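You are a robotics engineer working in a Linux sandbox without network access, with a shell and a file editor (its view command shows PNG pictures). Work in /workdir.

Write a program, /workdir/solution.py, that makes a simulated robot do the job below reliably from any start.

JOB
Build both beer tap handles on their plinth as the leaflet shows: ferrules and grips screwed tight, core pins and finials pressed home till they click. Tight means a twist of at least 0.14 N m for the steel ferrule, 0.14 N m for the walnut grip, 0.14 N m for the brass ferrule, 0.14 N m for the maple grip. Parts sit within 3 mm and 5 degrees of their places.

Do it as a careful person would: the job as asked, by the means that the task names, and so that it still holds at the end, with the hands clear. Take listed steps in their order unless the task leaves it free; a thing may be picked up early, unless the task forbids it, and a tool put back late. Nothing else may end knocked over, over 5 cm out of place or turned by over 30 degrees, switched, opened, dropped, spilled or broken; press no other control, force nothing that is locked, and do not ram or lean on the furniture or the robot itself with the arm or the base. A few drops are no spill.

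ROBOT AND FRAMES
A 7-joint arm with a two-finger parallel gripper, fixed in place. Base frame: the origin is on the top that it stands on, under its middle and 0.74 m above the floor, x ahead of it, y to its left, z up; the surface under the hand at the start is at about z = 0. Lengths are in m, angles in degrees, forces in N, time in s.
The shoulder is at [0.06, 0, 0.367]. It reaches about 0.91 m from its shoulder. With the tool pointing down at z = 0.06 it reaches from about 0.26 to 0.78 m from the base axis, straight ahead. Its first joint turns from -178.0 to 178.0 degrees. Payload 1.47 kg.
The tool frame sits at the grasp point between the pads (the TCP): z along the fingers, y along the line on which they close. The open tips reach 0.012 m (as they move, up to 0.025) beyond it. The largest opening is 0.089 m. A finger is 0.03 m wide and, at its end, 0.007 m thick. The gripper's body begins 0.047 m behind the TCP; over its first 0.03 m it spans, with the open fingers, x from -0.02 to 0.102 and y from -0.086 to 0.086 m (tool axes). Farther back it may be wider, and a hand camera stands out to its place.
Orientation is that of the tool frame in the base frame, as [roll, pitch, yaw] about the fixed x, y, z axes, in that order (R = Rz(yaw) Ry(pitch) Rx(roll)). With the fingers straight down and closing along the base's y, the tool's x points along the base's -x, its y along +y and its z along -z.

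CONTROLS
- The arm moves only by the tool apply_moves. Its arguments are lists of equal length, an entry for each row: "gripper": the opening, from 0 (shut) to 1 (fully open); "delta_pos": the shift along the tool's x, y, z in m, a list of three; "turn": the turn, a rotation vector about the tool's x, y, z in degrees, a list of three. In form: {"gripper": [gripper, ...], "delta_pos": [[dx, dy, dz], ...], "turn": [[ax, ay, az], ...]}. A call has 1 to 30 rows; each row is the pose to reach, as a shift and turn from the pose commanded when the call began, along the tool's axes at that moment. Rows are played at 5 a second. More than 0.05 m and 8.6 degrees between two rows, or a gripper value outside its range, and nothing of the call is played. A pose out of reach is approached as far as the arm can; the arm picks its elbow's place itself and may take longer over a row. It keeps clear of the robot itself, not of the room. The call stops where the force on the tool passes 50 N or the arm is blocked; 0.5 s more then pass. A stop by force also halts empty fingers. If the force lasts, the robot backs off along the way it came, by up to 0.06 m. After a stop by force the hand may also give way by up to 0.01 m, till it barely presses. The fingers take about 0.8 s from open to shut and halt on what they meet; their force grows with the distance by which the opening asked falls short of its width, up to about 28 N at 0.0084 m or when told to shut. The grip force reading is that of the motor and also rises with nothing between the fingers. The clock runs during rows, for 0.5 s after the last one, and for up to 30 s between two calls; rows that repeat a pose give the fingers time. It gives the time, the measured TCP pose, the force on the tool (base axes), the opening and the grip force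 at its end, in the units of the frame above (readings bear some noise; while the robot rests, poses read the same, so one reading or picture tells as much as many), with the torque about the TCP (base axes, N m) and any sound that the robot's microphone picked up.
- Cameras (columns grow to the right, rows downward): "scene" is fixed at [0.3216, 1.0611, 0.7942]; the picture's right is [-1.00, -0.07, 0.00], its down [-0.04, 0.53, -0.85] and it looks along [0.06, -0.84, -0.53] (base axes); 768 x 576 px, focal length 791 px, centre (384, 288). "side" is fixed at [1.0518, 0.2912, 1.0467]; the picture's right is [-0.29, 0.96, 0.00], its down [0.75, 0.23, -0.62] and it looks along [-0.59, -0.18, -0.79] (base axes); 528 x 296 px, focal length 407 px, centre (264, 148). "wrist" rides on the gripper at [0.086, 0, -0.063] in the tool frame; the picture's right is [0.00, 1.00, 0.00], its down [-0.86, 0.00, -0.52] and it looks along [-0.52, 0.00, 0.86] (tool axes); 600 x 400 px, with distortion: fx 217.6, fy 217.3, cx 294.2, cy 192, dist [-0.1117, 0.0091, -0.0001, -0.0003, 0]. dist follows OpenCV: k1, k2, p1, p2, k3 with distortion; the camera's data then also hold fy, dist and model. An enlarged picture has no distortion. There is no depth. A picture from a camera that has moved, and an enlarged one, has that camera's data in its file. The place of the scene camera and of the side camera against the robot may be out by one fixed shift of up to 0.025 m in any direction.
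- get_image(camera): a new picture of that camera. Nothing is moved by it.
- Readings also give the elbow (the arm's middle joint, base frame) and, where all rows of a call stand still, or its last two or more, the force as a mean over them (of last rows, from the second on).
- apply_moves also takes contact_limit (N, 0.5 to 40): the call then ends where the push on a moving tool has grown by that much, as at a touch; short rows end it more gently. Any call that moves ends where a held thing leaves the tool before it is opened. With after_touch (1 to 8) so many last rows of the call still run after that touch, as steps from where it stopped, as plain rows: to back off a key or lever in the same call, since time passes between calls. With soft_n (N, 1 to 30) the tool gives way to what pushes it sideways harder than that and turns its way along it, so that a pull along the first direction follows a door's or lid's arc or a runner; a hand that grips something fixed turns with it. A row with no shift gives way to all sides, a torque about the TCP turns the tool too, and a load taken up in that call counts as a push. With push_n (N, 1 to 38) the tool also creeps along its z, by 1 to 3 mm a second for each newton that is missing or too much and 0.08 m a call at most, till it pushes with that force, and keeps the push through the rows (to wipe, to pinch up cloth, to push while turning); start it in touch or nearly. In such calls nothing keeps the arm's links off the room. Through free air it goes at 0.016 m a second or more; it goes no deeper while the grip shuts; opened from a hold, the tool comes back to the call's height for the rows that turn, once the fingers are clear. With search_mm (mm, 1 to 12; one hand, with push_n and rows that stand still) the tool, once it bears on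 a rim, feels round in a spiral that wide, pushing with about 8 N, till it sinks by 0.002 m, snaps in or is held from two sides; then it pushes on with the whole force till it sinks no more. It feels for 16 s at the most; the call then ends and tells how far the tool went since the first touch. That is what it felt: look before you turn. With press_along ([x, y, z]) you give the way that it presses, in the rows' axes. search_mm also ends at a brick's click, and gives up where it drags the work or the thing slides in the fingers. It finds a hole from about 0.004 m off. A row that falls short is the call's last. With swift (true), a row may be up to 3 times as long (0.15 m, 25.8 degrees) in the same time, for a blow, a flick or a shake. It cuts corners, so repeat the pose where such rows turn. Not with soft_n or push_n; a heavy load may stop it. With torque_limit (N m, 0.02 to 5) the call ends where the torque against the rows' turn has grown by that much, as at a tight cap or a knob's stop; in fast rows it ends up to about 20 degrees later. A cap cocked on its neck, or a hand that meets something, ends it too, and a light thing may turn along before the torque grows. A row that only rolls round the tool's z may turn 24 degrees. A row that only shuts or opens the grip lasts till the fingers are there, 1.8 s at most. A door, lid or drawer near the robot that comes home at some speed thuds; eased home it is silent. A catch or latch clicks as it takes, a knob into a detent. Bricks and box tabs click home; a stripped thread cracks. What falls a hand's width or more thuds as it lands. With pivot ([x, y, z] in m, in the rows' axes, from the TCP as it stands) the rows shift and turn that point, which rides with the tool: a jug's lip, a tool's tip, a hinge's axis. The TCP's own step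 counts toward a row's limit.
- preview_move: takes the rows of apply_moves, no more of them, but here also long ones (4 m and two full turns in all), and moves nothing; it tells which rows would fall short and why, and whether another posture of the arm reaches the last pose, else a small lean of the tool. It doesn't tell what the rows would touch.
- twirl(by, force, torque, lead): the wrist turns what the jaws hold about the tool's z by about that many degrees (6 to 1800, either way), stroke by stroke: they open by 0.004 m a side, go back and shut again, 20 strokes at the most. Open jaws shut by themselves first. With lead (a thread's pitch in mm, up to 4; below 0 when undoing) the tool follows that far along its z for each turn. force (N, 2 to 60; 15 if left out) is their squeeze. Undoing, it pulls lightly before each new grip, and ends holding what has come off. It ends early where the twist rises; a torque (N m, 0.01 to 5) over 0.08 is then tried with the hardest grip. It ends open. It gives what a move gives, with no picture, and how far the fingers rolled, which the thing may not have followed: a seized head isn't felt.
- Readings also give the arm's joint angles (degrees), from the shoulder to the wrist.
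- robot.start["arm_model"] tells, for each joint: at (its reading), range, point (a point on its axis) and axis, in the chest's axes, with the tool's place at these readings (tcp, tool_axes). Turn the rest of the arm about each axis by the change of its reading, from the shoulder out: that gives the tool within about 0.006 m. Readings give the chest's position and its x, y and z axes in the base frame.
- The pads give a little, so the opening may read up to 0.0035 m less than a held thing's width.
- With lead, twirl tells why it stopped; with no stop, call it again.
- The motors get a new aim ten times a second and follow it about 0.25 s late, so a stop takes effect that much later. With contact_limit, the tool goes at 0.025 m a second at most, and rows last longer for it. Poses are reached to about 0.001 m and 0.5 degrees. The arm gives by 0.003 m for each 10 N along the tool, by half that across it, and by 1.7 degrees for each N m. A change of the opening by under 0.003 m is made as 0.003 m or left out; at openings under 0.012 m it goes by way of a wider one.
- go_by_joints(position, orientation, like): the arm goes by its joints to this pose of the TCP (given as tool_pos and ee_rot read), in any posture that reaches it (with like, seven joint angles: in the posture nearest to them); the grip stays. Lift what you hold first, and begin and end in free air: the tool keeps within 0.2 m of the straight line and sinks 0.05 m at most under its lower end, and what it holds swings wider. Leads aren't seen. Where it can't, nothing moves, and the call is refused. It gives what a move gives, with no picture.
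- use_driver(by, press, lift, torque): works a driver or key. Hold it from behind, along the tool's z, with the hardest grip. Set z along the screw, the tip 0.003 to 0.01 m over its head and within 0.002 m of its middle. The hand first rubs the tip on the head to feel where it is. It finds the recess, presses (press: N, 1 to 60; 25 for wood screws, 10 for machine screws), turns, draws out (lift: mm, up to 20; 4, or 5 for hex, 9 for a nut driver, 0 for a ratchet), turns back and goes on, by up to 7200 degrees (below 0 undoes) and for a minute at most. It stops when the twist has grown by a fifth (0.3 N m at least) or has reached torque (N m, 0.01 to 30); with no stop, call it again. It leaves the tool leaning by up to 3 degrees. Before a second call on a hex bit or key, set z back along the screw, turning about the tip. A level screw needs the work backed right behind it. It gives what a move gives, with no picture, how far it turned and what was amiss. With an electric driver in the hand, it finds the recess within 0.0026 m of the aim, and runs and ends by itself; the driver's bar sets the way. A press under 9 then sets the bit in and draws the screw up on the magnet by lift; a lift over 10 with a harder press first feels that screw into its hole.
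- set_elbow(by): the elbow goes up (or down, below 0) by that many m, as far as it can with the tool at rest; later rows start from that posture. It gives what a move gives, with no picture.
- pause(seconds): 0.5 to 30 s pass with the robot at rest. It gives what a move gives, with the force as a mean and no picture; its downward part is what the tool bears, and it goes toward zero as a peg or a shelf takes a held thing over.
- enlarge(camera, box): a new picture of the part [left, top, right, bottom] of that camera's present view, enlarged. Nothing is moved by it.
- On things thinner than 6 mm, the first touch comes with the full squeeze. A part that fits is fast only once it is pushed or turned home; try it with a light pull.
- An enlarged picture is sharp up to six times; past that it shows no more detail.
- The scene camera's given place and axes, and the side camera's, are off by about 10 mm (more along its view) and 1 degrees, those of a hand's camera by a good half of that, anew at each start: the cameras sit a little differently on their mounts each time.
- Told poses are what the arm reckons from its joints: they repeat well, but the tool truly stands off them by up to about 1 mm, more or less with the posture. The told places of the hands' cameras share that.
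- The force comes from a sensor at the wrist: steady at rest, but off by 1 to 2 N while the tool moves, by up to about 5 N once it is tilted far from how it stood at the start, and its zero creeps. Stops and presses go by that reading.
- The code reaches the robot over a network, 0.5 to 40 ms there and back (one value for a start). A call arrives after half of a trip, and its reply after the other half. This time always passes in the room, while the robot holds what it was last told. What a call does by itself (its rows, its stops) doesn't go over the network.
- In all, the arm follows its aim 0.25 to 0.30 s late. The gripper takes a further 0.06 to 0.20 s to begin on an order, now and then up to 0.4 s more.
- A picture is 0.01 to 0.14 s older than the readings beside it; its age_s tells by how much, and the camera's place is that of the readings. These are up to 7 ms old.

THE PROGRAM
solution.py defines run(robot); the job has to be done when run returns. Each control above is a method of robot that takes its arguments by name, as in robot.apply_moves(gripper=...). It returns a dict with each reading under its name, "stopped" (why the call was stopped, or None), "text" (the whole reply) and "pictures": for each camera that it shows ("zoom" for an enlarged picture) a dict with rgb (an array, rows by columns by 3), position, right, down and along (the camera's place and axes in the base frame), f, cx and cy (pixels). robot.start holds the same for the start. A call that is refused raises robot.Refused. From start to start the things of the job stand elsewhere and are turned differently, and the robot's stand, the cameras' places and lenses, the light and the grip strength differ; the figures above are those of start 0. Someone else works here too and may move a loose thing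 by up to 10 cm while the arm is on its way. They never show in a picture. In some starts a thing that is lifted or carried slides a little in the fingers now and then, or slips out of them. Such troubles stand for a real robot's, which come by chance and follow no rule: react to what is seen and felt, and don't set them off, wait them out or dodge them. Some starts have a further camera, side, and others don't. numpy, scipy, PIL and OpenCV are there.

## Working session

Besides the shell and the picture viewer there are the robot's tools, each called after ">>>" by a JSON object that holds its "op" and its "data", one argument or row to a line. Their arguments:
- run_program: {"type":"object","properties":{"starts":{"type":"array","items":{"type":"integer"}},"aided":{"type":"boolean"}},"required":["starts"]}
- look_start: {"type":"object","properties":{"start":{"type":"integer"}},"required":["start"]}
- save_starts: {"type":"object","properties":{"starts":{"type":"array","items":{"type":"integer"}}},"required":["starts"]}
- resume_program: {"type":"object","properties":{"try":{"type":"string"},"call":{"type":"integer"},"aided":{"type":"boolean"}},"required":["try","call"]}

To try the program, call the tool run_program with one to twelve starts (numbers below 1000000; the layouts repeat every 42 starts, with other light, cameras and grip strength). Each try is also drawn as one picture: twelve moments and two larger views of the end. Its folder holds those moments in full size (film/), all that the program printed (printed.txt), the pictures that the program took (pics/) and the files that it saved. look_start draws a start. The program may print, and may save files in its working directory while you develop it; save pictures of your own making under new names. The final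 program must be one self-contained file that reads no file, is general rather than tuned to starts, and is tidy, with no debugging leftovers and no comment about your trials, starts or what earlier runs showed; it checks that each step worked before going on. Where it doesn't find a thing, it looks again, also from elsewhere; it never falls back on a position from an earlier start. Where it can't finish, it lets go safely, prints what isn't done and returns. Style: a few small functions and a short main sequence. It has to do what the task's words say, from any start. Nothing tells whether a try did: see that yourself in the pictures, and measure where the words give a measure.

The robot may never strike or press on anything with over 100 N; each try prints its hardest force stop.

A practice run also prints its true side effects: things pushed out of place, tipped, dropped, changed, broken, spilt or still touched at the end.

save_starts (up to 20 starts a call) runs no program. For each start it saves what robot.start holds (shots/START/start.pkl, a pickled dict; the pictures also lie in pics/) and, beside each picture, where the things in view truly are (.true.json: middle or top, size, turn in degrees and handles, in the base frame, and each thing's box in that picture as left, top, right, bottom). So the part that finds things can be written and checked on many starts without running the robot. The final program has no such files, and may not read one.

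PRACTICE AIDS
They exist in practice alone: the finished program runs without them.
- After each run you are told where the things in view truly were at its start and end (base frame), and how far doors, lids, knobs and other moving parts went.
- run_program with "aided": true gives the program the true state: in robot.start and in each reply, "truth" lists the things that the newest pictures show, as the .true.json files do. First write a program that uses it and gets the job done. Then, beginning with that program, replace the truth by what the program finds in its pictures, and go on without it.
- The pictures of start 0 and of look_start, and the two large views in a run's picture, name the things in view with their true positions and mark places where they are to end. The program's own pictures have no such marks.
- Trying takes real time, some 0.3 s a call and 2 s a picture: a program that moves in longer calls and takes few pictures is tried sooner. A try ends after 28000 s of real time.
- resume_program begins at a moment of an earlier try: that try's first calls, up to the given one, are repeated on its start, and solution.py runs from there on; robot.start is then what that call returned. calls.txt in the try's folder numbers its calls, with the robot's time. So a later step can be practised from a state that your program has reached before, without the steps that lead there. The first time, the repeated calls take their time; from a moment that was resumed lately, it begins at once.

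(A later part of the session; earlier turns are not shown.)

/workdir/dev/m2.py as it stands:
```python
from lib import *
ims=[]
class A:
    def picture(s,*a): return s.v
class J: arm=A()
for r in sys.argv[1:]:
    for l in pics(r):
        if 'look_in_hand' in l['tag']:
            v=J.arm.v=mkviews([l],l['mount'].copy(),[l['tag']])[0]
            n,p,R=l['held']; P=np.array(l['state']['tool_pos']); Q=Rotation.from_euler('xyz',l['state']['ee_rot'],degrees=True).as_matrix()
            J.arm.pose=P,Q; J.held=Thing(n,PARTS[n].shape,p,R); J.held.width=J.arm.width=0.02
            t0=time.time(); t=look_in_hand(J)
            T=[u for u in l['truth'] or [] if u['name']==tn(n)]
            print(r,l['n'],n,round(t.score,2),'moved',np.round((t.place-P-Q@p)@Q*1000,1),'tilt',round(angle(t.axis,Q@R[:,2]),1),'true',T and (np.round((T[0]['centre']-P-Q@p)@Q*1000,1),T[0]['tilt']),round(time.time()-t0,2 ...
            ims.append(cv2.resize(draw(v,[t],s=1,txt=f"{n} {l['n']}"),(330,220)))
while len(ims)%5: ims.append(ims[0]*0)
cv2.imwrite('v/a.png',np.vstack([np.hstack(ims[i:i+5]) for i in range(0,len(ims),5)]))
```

```bash
cd /workdir && awk '$1>=530 && $1<=604' runs/022_start9/events.txt | cut -c1-190 | tail -9; awk '$1>=563 && $1<=595' runs/022_start9/log.txt | cut -c1-200 | sed 's/ q \[[^]]*\]//'; awk '$1>=490 && $1<=540' runs/022_start15/events.txt | cut -c1-190; awk '$1>=503 && $1<=533' runs/022_start15/log.txt | cut -c1-200 | sed 's/ q \[[^]]*\]//'
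```

```text
548 on handle off [0.3 0.1 0.5] maple grip at [342.  -91.1  79.5] tilt 0 sc 0.78 m 0.77 err [-1.  -0.1  0.5] tt 0
548 DONE maple grip t=1112.2
551 grasp steel pin cost 0.2 fits 1 pitch 0 w 10+16 tilt 0 side 0 roll -4 in hand [ 0.  0. 47.]
561 in hand steel pin sc 0.59 moved [-2.4  0.   4.6] turned 9.1 true [ 0.5  0.  -1.6] tt 0
565 seated steel pin foot 104.4
593 TROUBLE in press it did not click
594   ! let_go apply_moves  heard: thud
598 seen_on_handle/look go_by_joints REFUSED it found no way there; nothing moved
603 NOT seen on handle
563 seat mv9 {'contact_limit': 3} t 1132.4 [0.4261, -0.0178, 0.2033] [179.7, 9.5, -2.7] F [-0.7, -0.5, 0.8] Tz -0.01 w 0.0099 | stopped in row 9: contact
564 seat mv1  t 1133.1 [0.4246, -0.0188, 0.2037] [-179.8, 8.9, -3.1] F [-0.6, -0.1, 1.1] Tz -0.01 w 0.0099 | 
565 seat mv4 {'contact_limit': 4} t 1134.4 [0.4258, -0.0184, 0.2032] [-179.9, 9.0, -3.2] F [-0.4, -0.3, 1.4] Tz 0.0 w 0.0099 | stopped in row 4: contact
566 press mv1  t 1135.1 [0.4259, -0.0183, 0.2032] [-179.9, 9.1, -2.6] F [-1.0, 0.1, 3.3] Tz 0.0 w 0.0099 | 
567 press mv1  t 1135.9 [0.4258, -0.0183, 0.2032] [-179.9, 9.0, -3.1] F [-0.7, -0.5, 5.3] Tz 0.0 w 0.0099 | 
568 press mv1  t 1136.7 [0.4261, -0.0179, 0.2031] [179.6, 9.1, -3.6] F [-1.0, -0.5, 6.9] Tz -0.02 w 0.0099 | 
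569 press mv1  t 1137.4 [0.4267, -0.0186, 0.203] [-179.8, 9.2, -3.0] F [-0.3, -0.6, 9.6] Tz -0.02 w 0.0099 | 
570 press mv1  t 1138.2 [0.427, -0.0189, 0.2029] [-179.7, 8.9, -3.5] F [-0.1, -0.1, 11.7] Tz -0.03 w 0.0099 | 
571 press mv1  t 1139.0 [0.4266, -0.0179, 0.2026] [179.8, 8.6, -3.1] F [1.2, -0.3, 12.3] Tz 0.0 w 0.0099 | 
572 press mv1  t 1139.7 [0.4264, -0.0182, 0.2026] [180.0, 8.5, -3.1] F [2.5, -0.6, 13.6] Tz -0.01 w 0.0099 | 
573 press mv1  t 1140.5 [0.4261, -0.0179, 0.203] [179.8, 9.4, -3.1] F [2.7, -0.2, 15.2] Tz -0.02 w 0.0099 | 
574 press mv1  t 1141.3 [0.4258, -0.0185, 0.2028] [-179.9, 9.1, -3.5] F [2.1, -0.1, 18.0] Tz -0.01 w 0.0099 | 
575 press mv1  t 1142.0 [0.4267, -0.0184, 0.2021] [-179.9, 9.0, -3.4] F [2.7, -0.1, 19.3] Tz -0.01 w 0.0099 | 
576 press mv1  t 1142.8 [0.4256, -0.0182, 0.2006] [179.9, 8.9, -3.0] F [2.8, 0.2, 18.7] Tz -0.02 w 0.0099 | 
577 press mv1  t 1143.5 [0.4257, -0.0188, 0.1997] [-179.8, 9.2, -2.9] F [2.8, 0.7, 19.0] Tz -0.02 w 0.0099 | 
578 press mv1  t 1144.3 [0.425, -0.0185, 0.1983] [179.9, 9.2, -3.4] F [2.5, 0.2, 18.5] Tz -0.01 w 0.0099 | 
579 press mv1  t 1145.1 [0.4256, -0.0182, 0.1968] [179.9, 9.2, -3.4] F [2.2, -0.5, 18.7] Tz -0.01 w 0.0099 | 
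580 press mv1  t 1145.8 [0.4261, -0.0184, 0.1955] [180.0, 9.1, -2.9] F [2.7, -0.4, 18.4] Tz 0.0 w 0.0099 | 
581 press mv1  t 1146.6 [0.4258, -0.0185, 0.1956] [-179.9, 9.0, -3.4] F [2.7, -0.6, 18.9] Tz 0.0 w 0.0099 | 
582 press mv1  t 1147.4 [0.4257, -0.0184, 0.1943] [-179.9, 9.0, -3.3] F [2.7, -0.6, 19.0] Tz 0.0 w 0.0099 | 
583 press mv1  t 1148.1 [0.4251, -0.0182, 0.1926] [180.0, 9.0, -3.4] F [3.2, 0.0, 18.0] Tz -0.01 w 0.0099 | 
584 press mv1  t 1148.9 [0.4246, -0.0183, 0.1897] [-179.9, 9.4, -2.8] F [1.9, -0.5, 16.4] Tz 0.0 w 0.0099 | 
585 press mv1  t 1149.7 [0.4262, -0.0181, 0.1887] [179.8, 9.1, -3.4] F [2.5, -0.2, 16.5] Tz -0.02 w 0.0099 | 
586 press mv1  t 1150.4 [0.4257, -0.0182, 0.1888] [179.9, 8.9, -3.3] F [3.5, -0.5, 13.2] Tz 0.0 w 0.0099 | 
587 press mv1  t 1151.2 [0.4235, -0.0181, 0.1891] [179.9, 9.1, -3.3] F [2.3, -0.1, 10.1] Tz -0.01 w 0.0099 | 
588 press mv1  t 1152.0 [0.4238, -0.0184, 0.189] [-179.9, 9.5, -3.2] F [1.8, 0.2, 6.9] Tz -0.02 w 0.0099 | 
589 press mv1  t 1152.7 [0.4243, -0.0183, 0.189] [-180.0, 9.7, -3.3] F [0.5, -0.3, 3.9] Tz -0.01 w 0.0099 | 
590 press mv1  t 1153.5 [0.4243, -0.0181, 0.1891] [-180.0, 9.3, -3.1] F [-2.0, -0.1, 3.5] Tz -0.01 w 0.0099 | 
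591 press mv1  t 1154.2 [0.4253, -0.0182, 0.1889] [-180.0, 9.3, -3.1] F [-2.0, 0.1, 3.5] Tz -0.01 w 0.0099 | 
592 press mv1  t 1155.0 [0.4263, -0.0183, 0.1886] [179.9, 8.8, -3.1] F [-1.1, -0.1, 0.4] Tz 0.0 w 0.0099 | 
593 press mv1  t 1155.9 [0.4252, -0.0181, 0.1888] [179.9, 9.1, -3.1] F [-0.9, -0.7, 0.3] Tz -0.02 w 0.0099 | 
594 let_go mv1  t 1157.0 [0.4252, -0.0182, 0.1888] [179.9, 9.2, -3.1] F [-1.0, -0.2, 0.9] Tz -0.01 w 0.0255 | heard: thud
595 let_go mv4  t 1158.4 [0.4252, -0.0185, 0.2485] [179.9, 9.1, -3.1] F [-1.0, -0.3, 0.5] Tz -0.01 w 0.0255 | 
492 grasp steel pin cost 0.2 fits 1 pitch 0 w 10+16 tilt 0 side 0 roll -3 in hand [ 0.  0. 47.]
502 in hand steel pin sc 0.47 moved [-11.6   0.   11.6] turned 6.0 true [-0.2 -0.2 -0.9] tt 0
506 seated steel pin foot 99.0
531 TROUBLE in press it did not click
539 NOT seen on handle
503 seat mv1  t 1048.4 [0.3201, 0.2433, 0.2209] [179.6, 6.2, 42.9] F [0.5, 0.3, 0.1] Tz -0.02 w 0.0099 | 
504 seat mv8 {'contact_limit': 3} t 1050.5 [0.3202, 0.2445, 0.2096] [-179.9, 6.0, 42.9] F [0.6, 0.3, 0.1] Tz -0.01 w 0.0099 | 
505 seat mv1  t 1051.3 [0.3217, 0.2443, 0.2096] [-179.9, 6.0, 43.4] F [0.6, 0.4, 0.3] Tz 0.0 w 0.0099 | 
506 seat mv3 {'contact_limit': 4} t 1052.5 [0.3202, 0.2432, 0.2053] [180.0, 6.0, 42.9] F [1.2, 0.3, 2.4] Tz -0.01 w 0.0099 | 
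507 press mv1  t 1053.3 [0.3209, 0.244, 0.2054] [-179.9, 6.1, 42.9] F [0.3, 0.3, 5.4] Tz 0.0 w 0.0099 | 
508 press mv1  t 1054.0 [0.3208, 0.2441, 0.2054] [180.0, 6.0, 42.9] F [0.3, -0.1, 7.6] Tz 0.0 w 0.0099 | 
509 press mv1  t 1054.8 [0.321, 0.2445, 0.2053] [180.0, 6.0, 42.9] F [0.4, -0.2, 9.2] Tz 0.0 w 0.0099 | 
510 press mv1  t 1055.6 [0.3214, 0.2444, 0.2053] [-179.9, 5.8, 43.0] F [0.2, 0.6, 10.9] Tz -0.01 w 0.0099 | 
511 press mv1  t 1056.4 [0.3215, 0.2447, 0.2051] [179.9, 5.9, 43.0] F [0.3, 1.5, 12.1] Tz -0.01 w 0.0099 | 
512 press mv1  t 1057.1 [0.321, 0.2445, 0.2051] [179.8, 5.7, 42.9] F [1.3, 1.4, 15.4] Tz 0.0 w 0.0099 | 
513 press mv1  t 1057.9 [0.3211, 0.2446, 0.205] [179.9, 5.9, 43.0] F [1.6, 1.2, 17.2] Tz 0.0 w 0.0099 | 
514 press mv1  t 1058.7 [0.321, 0.2441, 0.205] [-179.8, 5.9, 43.0] F [1.7, 1.9, 18.4] Tz -0.01 w 0.0099 | 
515 press mv1  t 1059.5 [0.3197, 0.2432, 0.2022] [179.9, 6.3, 42.6] F [0.8, 2.0, 16.4] Tz -0.02 w 0.0099 | 
516 press mv1  t 1060.2 [0.3207, 0.2438, 0.2012] [-179.8, 6.0, 43.1] F [0.7, 1.2, 18.4] Tz -0.01 w 0.0099 | 
517 press mv1  t 1061.0 [0.3207, 0.2442, 0.2011] [-179.9, 6.0, 43.1] F [0.8, 0.6, 19.9] Tz -0.01 w 0.0099 | 
518 press mv1  t 1061.8 [0.3217, 0.2445, 0.201] [-179.9, 6.0, 42.7] F [1.0, 2.3, 20.4] Tz -0.03 w 0.0099 | 
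519 press mv1  t 1062.6 [0.3214, 0.2445, 0.2006] [180.0, 5.9, 42.7] F [1.2, 2.3, 21.7] Tz -0.02 w 0.0099 | 
520 press mv1  t 1063.3 [0.3182, 0.2423, 0.1958] [179.9, 6.3, 43.2] F [0.2, 1.7, 16.9] Tz -0.02 w 0.0097 | 
521 press mv1  t 1064.1 [0.3202, 0.2431, 0.1954] [-179.8, 6.3, 42.8] F [-0.6, 1.4, 17.7] Tz -0.02 w 0.0097 | 
522 press mv1  t 1064.9 [0.3209, 0.2446, 0.1944] [179.9, 5.8, 42.8] F [0.0, 1.6, 18.8] Tz -0.03 w 0.0097 | 
523 press mv1  t 1065.7 [0.3216, 0.2444, 0.1943] [-179.9, 6.0, 43.0] F [-0.3, 3.0, 19.7] Tz -0.04 w 0.0097 | 
524 press mv1  t 1066.5 [0.3208, 0.2441, 0.1939] [179.9, 5.9, 42.9] F [0.7, 2.8, 20.1] Tz -0.02 w 0.0097 | 
525 press mv1  t 1067.2 [0.3201, 0.2431, 0.1911] [180.0, 6.1, 43.0] F [-0.4, 2.8, 18.9] Tz -0.03 w 0.0099 | 
526 press mv1  t 1068.0 [0.32, 0.2431, 0.1911] [179.9, 6.1, 43.0] F [0.2, 3.0, 14.0] Tz -0.02 w 0.0097 | 
527 press mv1  t 1068.8 [0.3201, 0.2431, 0.1911] [180.0, 6.2, 43.0] F [0.3, 3.4, 10.4] Tz -0.02 w 0.0097 | 
528 press mv1  t 1069.6 [0.3198, 0.2427, 0.1911] [-179.9, 6.2, 42.5] F [1.5, 2.1, 6.3] Tz -0.01 w 0.0097 | 
529 press mv1  t 1070.3 [0.3196, 0.2428, 0.1911] [179.9, 6.1, 43.0] F [-0.1, 1.8, 5.2] Tz -0.03 w 0.0097 | 
530 press mv1  t 1071.1 [0.3196, 0.2433, 0.1911] [179.7, 6.3, 43.0] F [0.5, 0.8, 3.9] Tz -0.02 w 0.0097 | 
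531 press mv1  t 1071.9 [0.3205, 0.243, 0.1911] [-179.7, 6.5, 42.6] F [-0.7, -0.2, 4.8] Tz -0.01 w 0.0097 | 
532 let_go mv1  t 1073.5 [0.3205, 0.2432, 0.191] [-179.7, 6.6, 42.5] F [0.5, 0.2, 0.9] Tz -0.01 w 0.0256 | 
533 let_go mv4  t 1074.9 [0.3208, 0.2433, 0.2498] [-179.8, 6.0, 42.5] F [0.7, 0.3, 0.7] Tz -0.02 w 0.0256 | 
```

```bash
cd /workdir && awk '$1>=420' runs/022_start0/events.txt | grep -v "REFUSED\|DONE\| grasp " | cut -c1-170; grep " press \| press/" runs/022_start0/log.txt | awk '{print $1,$6,$7,$8,$13,$14,$15,$NF}' | head -50 | paste - - | cut -c1-170; python3 dev/m2.py 022_start0 022_start9 022_start15 > v/o.txt
```

```text
420 on handle off [0.4 0.1 0.7] maple grip at [ 307.9 -127.8   79.7] tilt 0 sc 0.78 m 0.74 err [-0.1 -0.8  0.7] tt 0
433 in hand steel pin sc 0.43 moved [ 8.2  0.  -9.7] turned 5.6 true [-0.9 -1.1 -1.4] tt 0
437 seated steel pin foot 100.6
455 pressed foot 92.1
464 on handle off [-0.7 -0.1 -1.1] steel pin at [380.6 -54.7 139.9] tilt 0 sc 0.46 m 0.60 err [ 0.6 -1.7 -2.1] tt 1
477 in hand brass pin sc 0.55 moved [-1.7 -0.  -0.2] turned 0.1 true [-0.6 -0.8 -2.7] tt 0
481 seated brass pin foot 106.3
505 pressed foot 91.1
516 on handle off [ 0.3 -0.4 -0.5] brass pin at [ 307.8 -128.2  140.5] tilt 0 sc 0.55 m 0.70 err [ 0.8 -1.2 -1.5] tt 0
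529 in hand red collar sc 0.84 moved [-2.  -0.   1.7] turned 1.3 true [-0.5 -1.   0.1] tt 0
532   ! seat apply_moves search the tool went since the first touch: [-0.0004, 0.001, -0.0591]
534 seated red collar foot 119.5
545 on handle off [0.9 0.1 0. ] red collar at [382.2 -54.5 116. ] tilt 0 sc 0.73 m 0.73 err [ 0.2 -1.5  0. ] tt 0
558 in hand black collar sc 0.77 moved [-1.7 -0.   0.9] turned 1.6 true [-0.7 -1.1 -0.4] tt 0
562 seated black collar foot 120.0
573 on handle off [ 0.5 -0.5  0.2] black collar at [ 308.  -128.4  116.2] tilt 0 sc 0.66 m 0.64 err [ 0.  -1.4  0.2] tt 0
586 in hand barrel sc 0.72 moved [-0.5 -0.  -0.6] turned 0.0 true [-1.4 -0.3 -0.3] tt 0
589   ! seat apply_moves search the tool went since the first touch: [0.0015, 0.0015, -0.0594]
591 seated barrel foot 122.1
600 on handle off [-0.   0.4  0.3] barrel at [381.3 -54.2 143.3] tilt 0 sc 0.80 m 0.80 err [ 0.3 -1.2  0.3] tt 0
613 in hand hop cone sc 0.64 moved [-0.1  0.  -0.6] turned 1.2 true [-0.2 -0.1 -0.8] tt 0
617 seated hop cone foot 121.9
628 on handle off [-0.2 -0.1  0.9] hop cone at [ 307.3 -128.   143.9] tilt 0 sc 0.64 m 0.62 err [ 0.3 -1.   0.9] tt 0
641 in hand white collar sc 0.75 moved [-1.2  0.   1.1] turned 8.6 true [ 0.3 -0.6 -0.6] tt 6
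645 seated white collar foot 164.2
653 on handle off [ 0.7 -0.6  0. ] white collar at [382.  -55.2 170. ] tilt 0 sc 0.77 m 0.77 err [ 0.  -1.2  0. ] tt 0
666 in hand blue collar sc 0.84 moved [-0.8  0.  -0.1] turned 2.0 true [-0.7 -1.  -0.6] tt 1
670 seated blue collar foot 163.8
680 on handle off [ 0.4 -0.3 -0.1] blue collar at [ 307.8 -128.2  169.9] tilt 0 sc 0.80 m 0.79 err [ 0.8 -1.2 -0.1] tt 0
695 set down [0.5372 0.269  0.0155] tool [179.9, -65.0, 29.4]
702 inspect steel finial: steel finial at [533.6 269.   14.8] tilt 0 sc 0.51 m 0.51 err [ 1.6 -2.  -0.2] tt 90
715 in hand steel finial sc 0.63 moved [ 4.  -0.  -3.1] turned 0.0 true [ 0.9 -0.6  0.5] tt 90
718   ! seat apply_moves search the tool went since the first touch: [0.0052, 0.0014, 0.0]
718 TROUBLE in seat it does not go on
725 set down [0.4731 0.2479 0.0176] tool [179.8, 0.0, 31.4]
732 on handle off [ 6.5  9.7 -3.6] steel finial at [387.8 -45.  187.1] tilt 0 sc 0.23 m 0.21 err [ -81.2 -292.   173.1] tt 90
740 TROUBLE in close_on the fingers did not get it
748 on handle off [ 2.2 -5.2  2.4] steel finial at [383.5 -59.8 193. ] tilt 0 sc 0.26 m 0.20 err [ -85.5 -306.8  179. ] tt 90
756 TROUBLE in close_on the fingers did not get it
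764 on handle off [ 1.8 -5.7  1.9] steel finial at [383.1 -60.3 192.5] tilt 0 sc 0.26 m 0.20 err [ -85.9 -307.3  178.5] tt 90
772 TROUBLE in close_on the fingers did not get it
780 on handle off [ 2.3 -4.4  2.5] steel finial at [383.6 -59.  193.2] tilt 0 sc 0.27 m 0.21 err [ -85.4 -306.   179.2] tt 90
788 TROUBLE in close_on the fingers did not get it
796 NOT seen on handle
802 inspect steel finial: steel finial at [469.5 244.6  15.2] tilt 0 sc 0.54 m 0.53 err [ 0.5 -2.4  1.2] tt 90
815 in hand steel finial sc 0.68 moved [ 0.1 -0.   0.7] turned 0.0 true [ 1.1 -0.8  1.2] tt 90
818   ! seat apply_moves search the tool went since the first touch: [0.0058, 0.0017, -0.0001]
818 TROUBLE in seat it does not go on
825 set down [0.4734 0.2471 0.0152] tool [-180.0, -0.1, 31.0]
832 on handle off [ 7.1  8.8 -3.4] steel finial at [388.4 -45.8 187.3] tilt 0 sc 0.24 m 0.22 err [ -84.6 -294.8  173.3] tt 90
832 TROUBLE in mount the steel finial could not be fitted
833 END mem 326 cpu 196 t 1587.3
438 [0.3813, -0.0543, 0.1955] [0.0, 1.8, 0.4] |	439 [0.3815, -0.0548, 0.1955] [-0.1, 2.2, 2.6] |
440 [0.3811, -0.0546, 0.195] [1.6, 1.4, 3.8] |	441 [0.381, -0.0546, 0.1938] [1.0, 1.5, 3.9] |
442 [0.3811, -0.0546, 0.1933] [0.9, 1.6, 4.0] |	443 [0.3815, -0.0547, 0.1925] [0.8, 1.7, 4.9] |
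444 [0.3815, -0.0544, 0.192] [1.3, 2.2, 5.6] |	445 [0.381, -0.0545, 0.1917] [0.0, 1.8, 8.2] |
446 [0.3813, -0.0547, 0.1912] [-0.4, 2.1, 10.4] |	447 [0.3815, -0.0547, 0.1909] [-1.0, 2.3, 12.1] |
448 [0.3814, -0.0544, 0.1905] [-0.8, 0.9, 13.5] |	449 [0.3814, -0.0547, 0.1904] [-0.8, 2.1, 14.3] |
450 [0.3815, -0.0544, 0.1873] [0.1, 1.1, 11.9] snap	451 [0.3807, -0.0545, 0.1871] [2.7, 2.3, 6.5] |
452 [0.3797, -0.0545, 0.187] [3.1, 1.5, 0.9] |	453 [0.3807, -0.054, 0.1869] [2.0, 2.4, 2.9] |
454 [0.3794, -0.0545, 0.1869] [2.7, 2.2, -1.4] |	455 [0.3804, -0.0546, 0.187] [-0.5, 2.9, 0.1] |
482 [0.3072, -0.1285, 0.2021] [1.3, 1.9, 2.6] |	483 [0.3075, -0.1272, 0.1998] [1.4, 1.0, 0.4] |
484 [0.3077, -0.1278, 0.1989] [0.4, 0.7, 0.8] |	485 [0.3079, -0.1283, 0.1983] [0.2, 2.7, 2.2] |
486 [0.3079, -0.1278, 0.1978] [1.6, 2.7, 3.6] |	487 [0.3075, -0.1275, 0.1974] [0.9, 2.6, 4.9] |
488 [0.3078, -0.1282, 0.1957] [1.4, 3.6, 3.9] |	489 [0.3077, -0.1277, 0.1943] [1.8, 2.5, 2.8] |
490 [0.3078, -0.1282, 0.1929] [1.6, 3.4, 4.0] |	491 [0.3079, -0.128, 0.1928] [1.0, 2.6, 4.6] |
492 [0.3078, -0.128, 0.1922] [1.5, 3.3, 6.3] |	493 [0.3078, -0.128, 0.1918] [0.9, 3.5, 8.0] |
494 [0.3077, -0.1283, 0.1913] [0.6, 4.0, 10.2] |	495 [0.3081, -0.1278, 0.1908] [-0.3, 2.8, 12.5] |
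496 [0.3076, -0.1282, 0.1907] [0.1, 2.5, 12.8] |	497 [0.3076, -0.1283, 0.1902] [-0.4, 3.3, 14.8] |
498 [0.3079, -0.1284, 0.1881] [1.6, 2.7, 12.0] |	499 [0.3082, -0.1278, 0.1871] [0.8, 1.5, 11.8] snap
500 [0.3076, -0.128, 0.187] [3.3, 2.0, 6.9] |	501 [0.3054, -0.1272, 0.1867] [3.8, 1.0, 2.3] |
502 [0.3064, -0.1267, 0.1868] [0.3, 2.0, 3.0] |	503 [0.3069, -0.1282, 0.1867] [-1.1, 3.5, 4.6] |
504 [0.3072, -0.1272, 0.1869] [-1.4, 2.4, -0.8] |	505 [0.3075, -0.1281, 0.187] [-0.9, 4.2, -0.7] |
```

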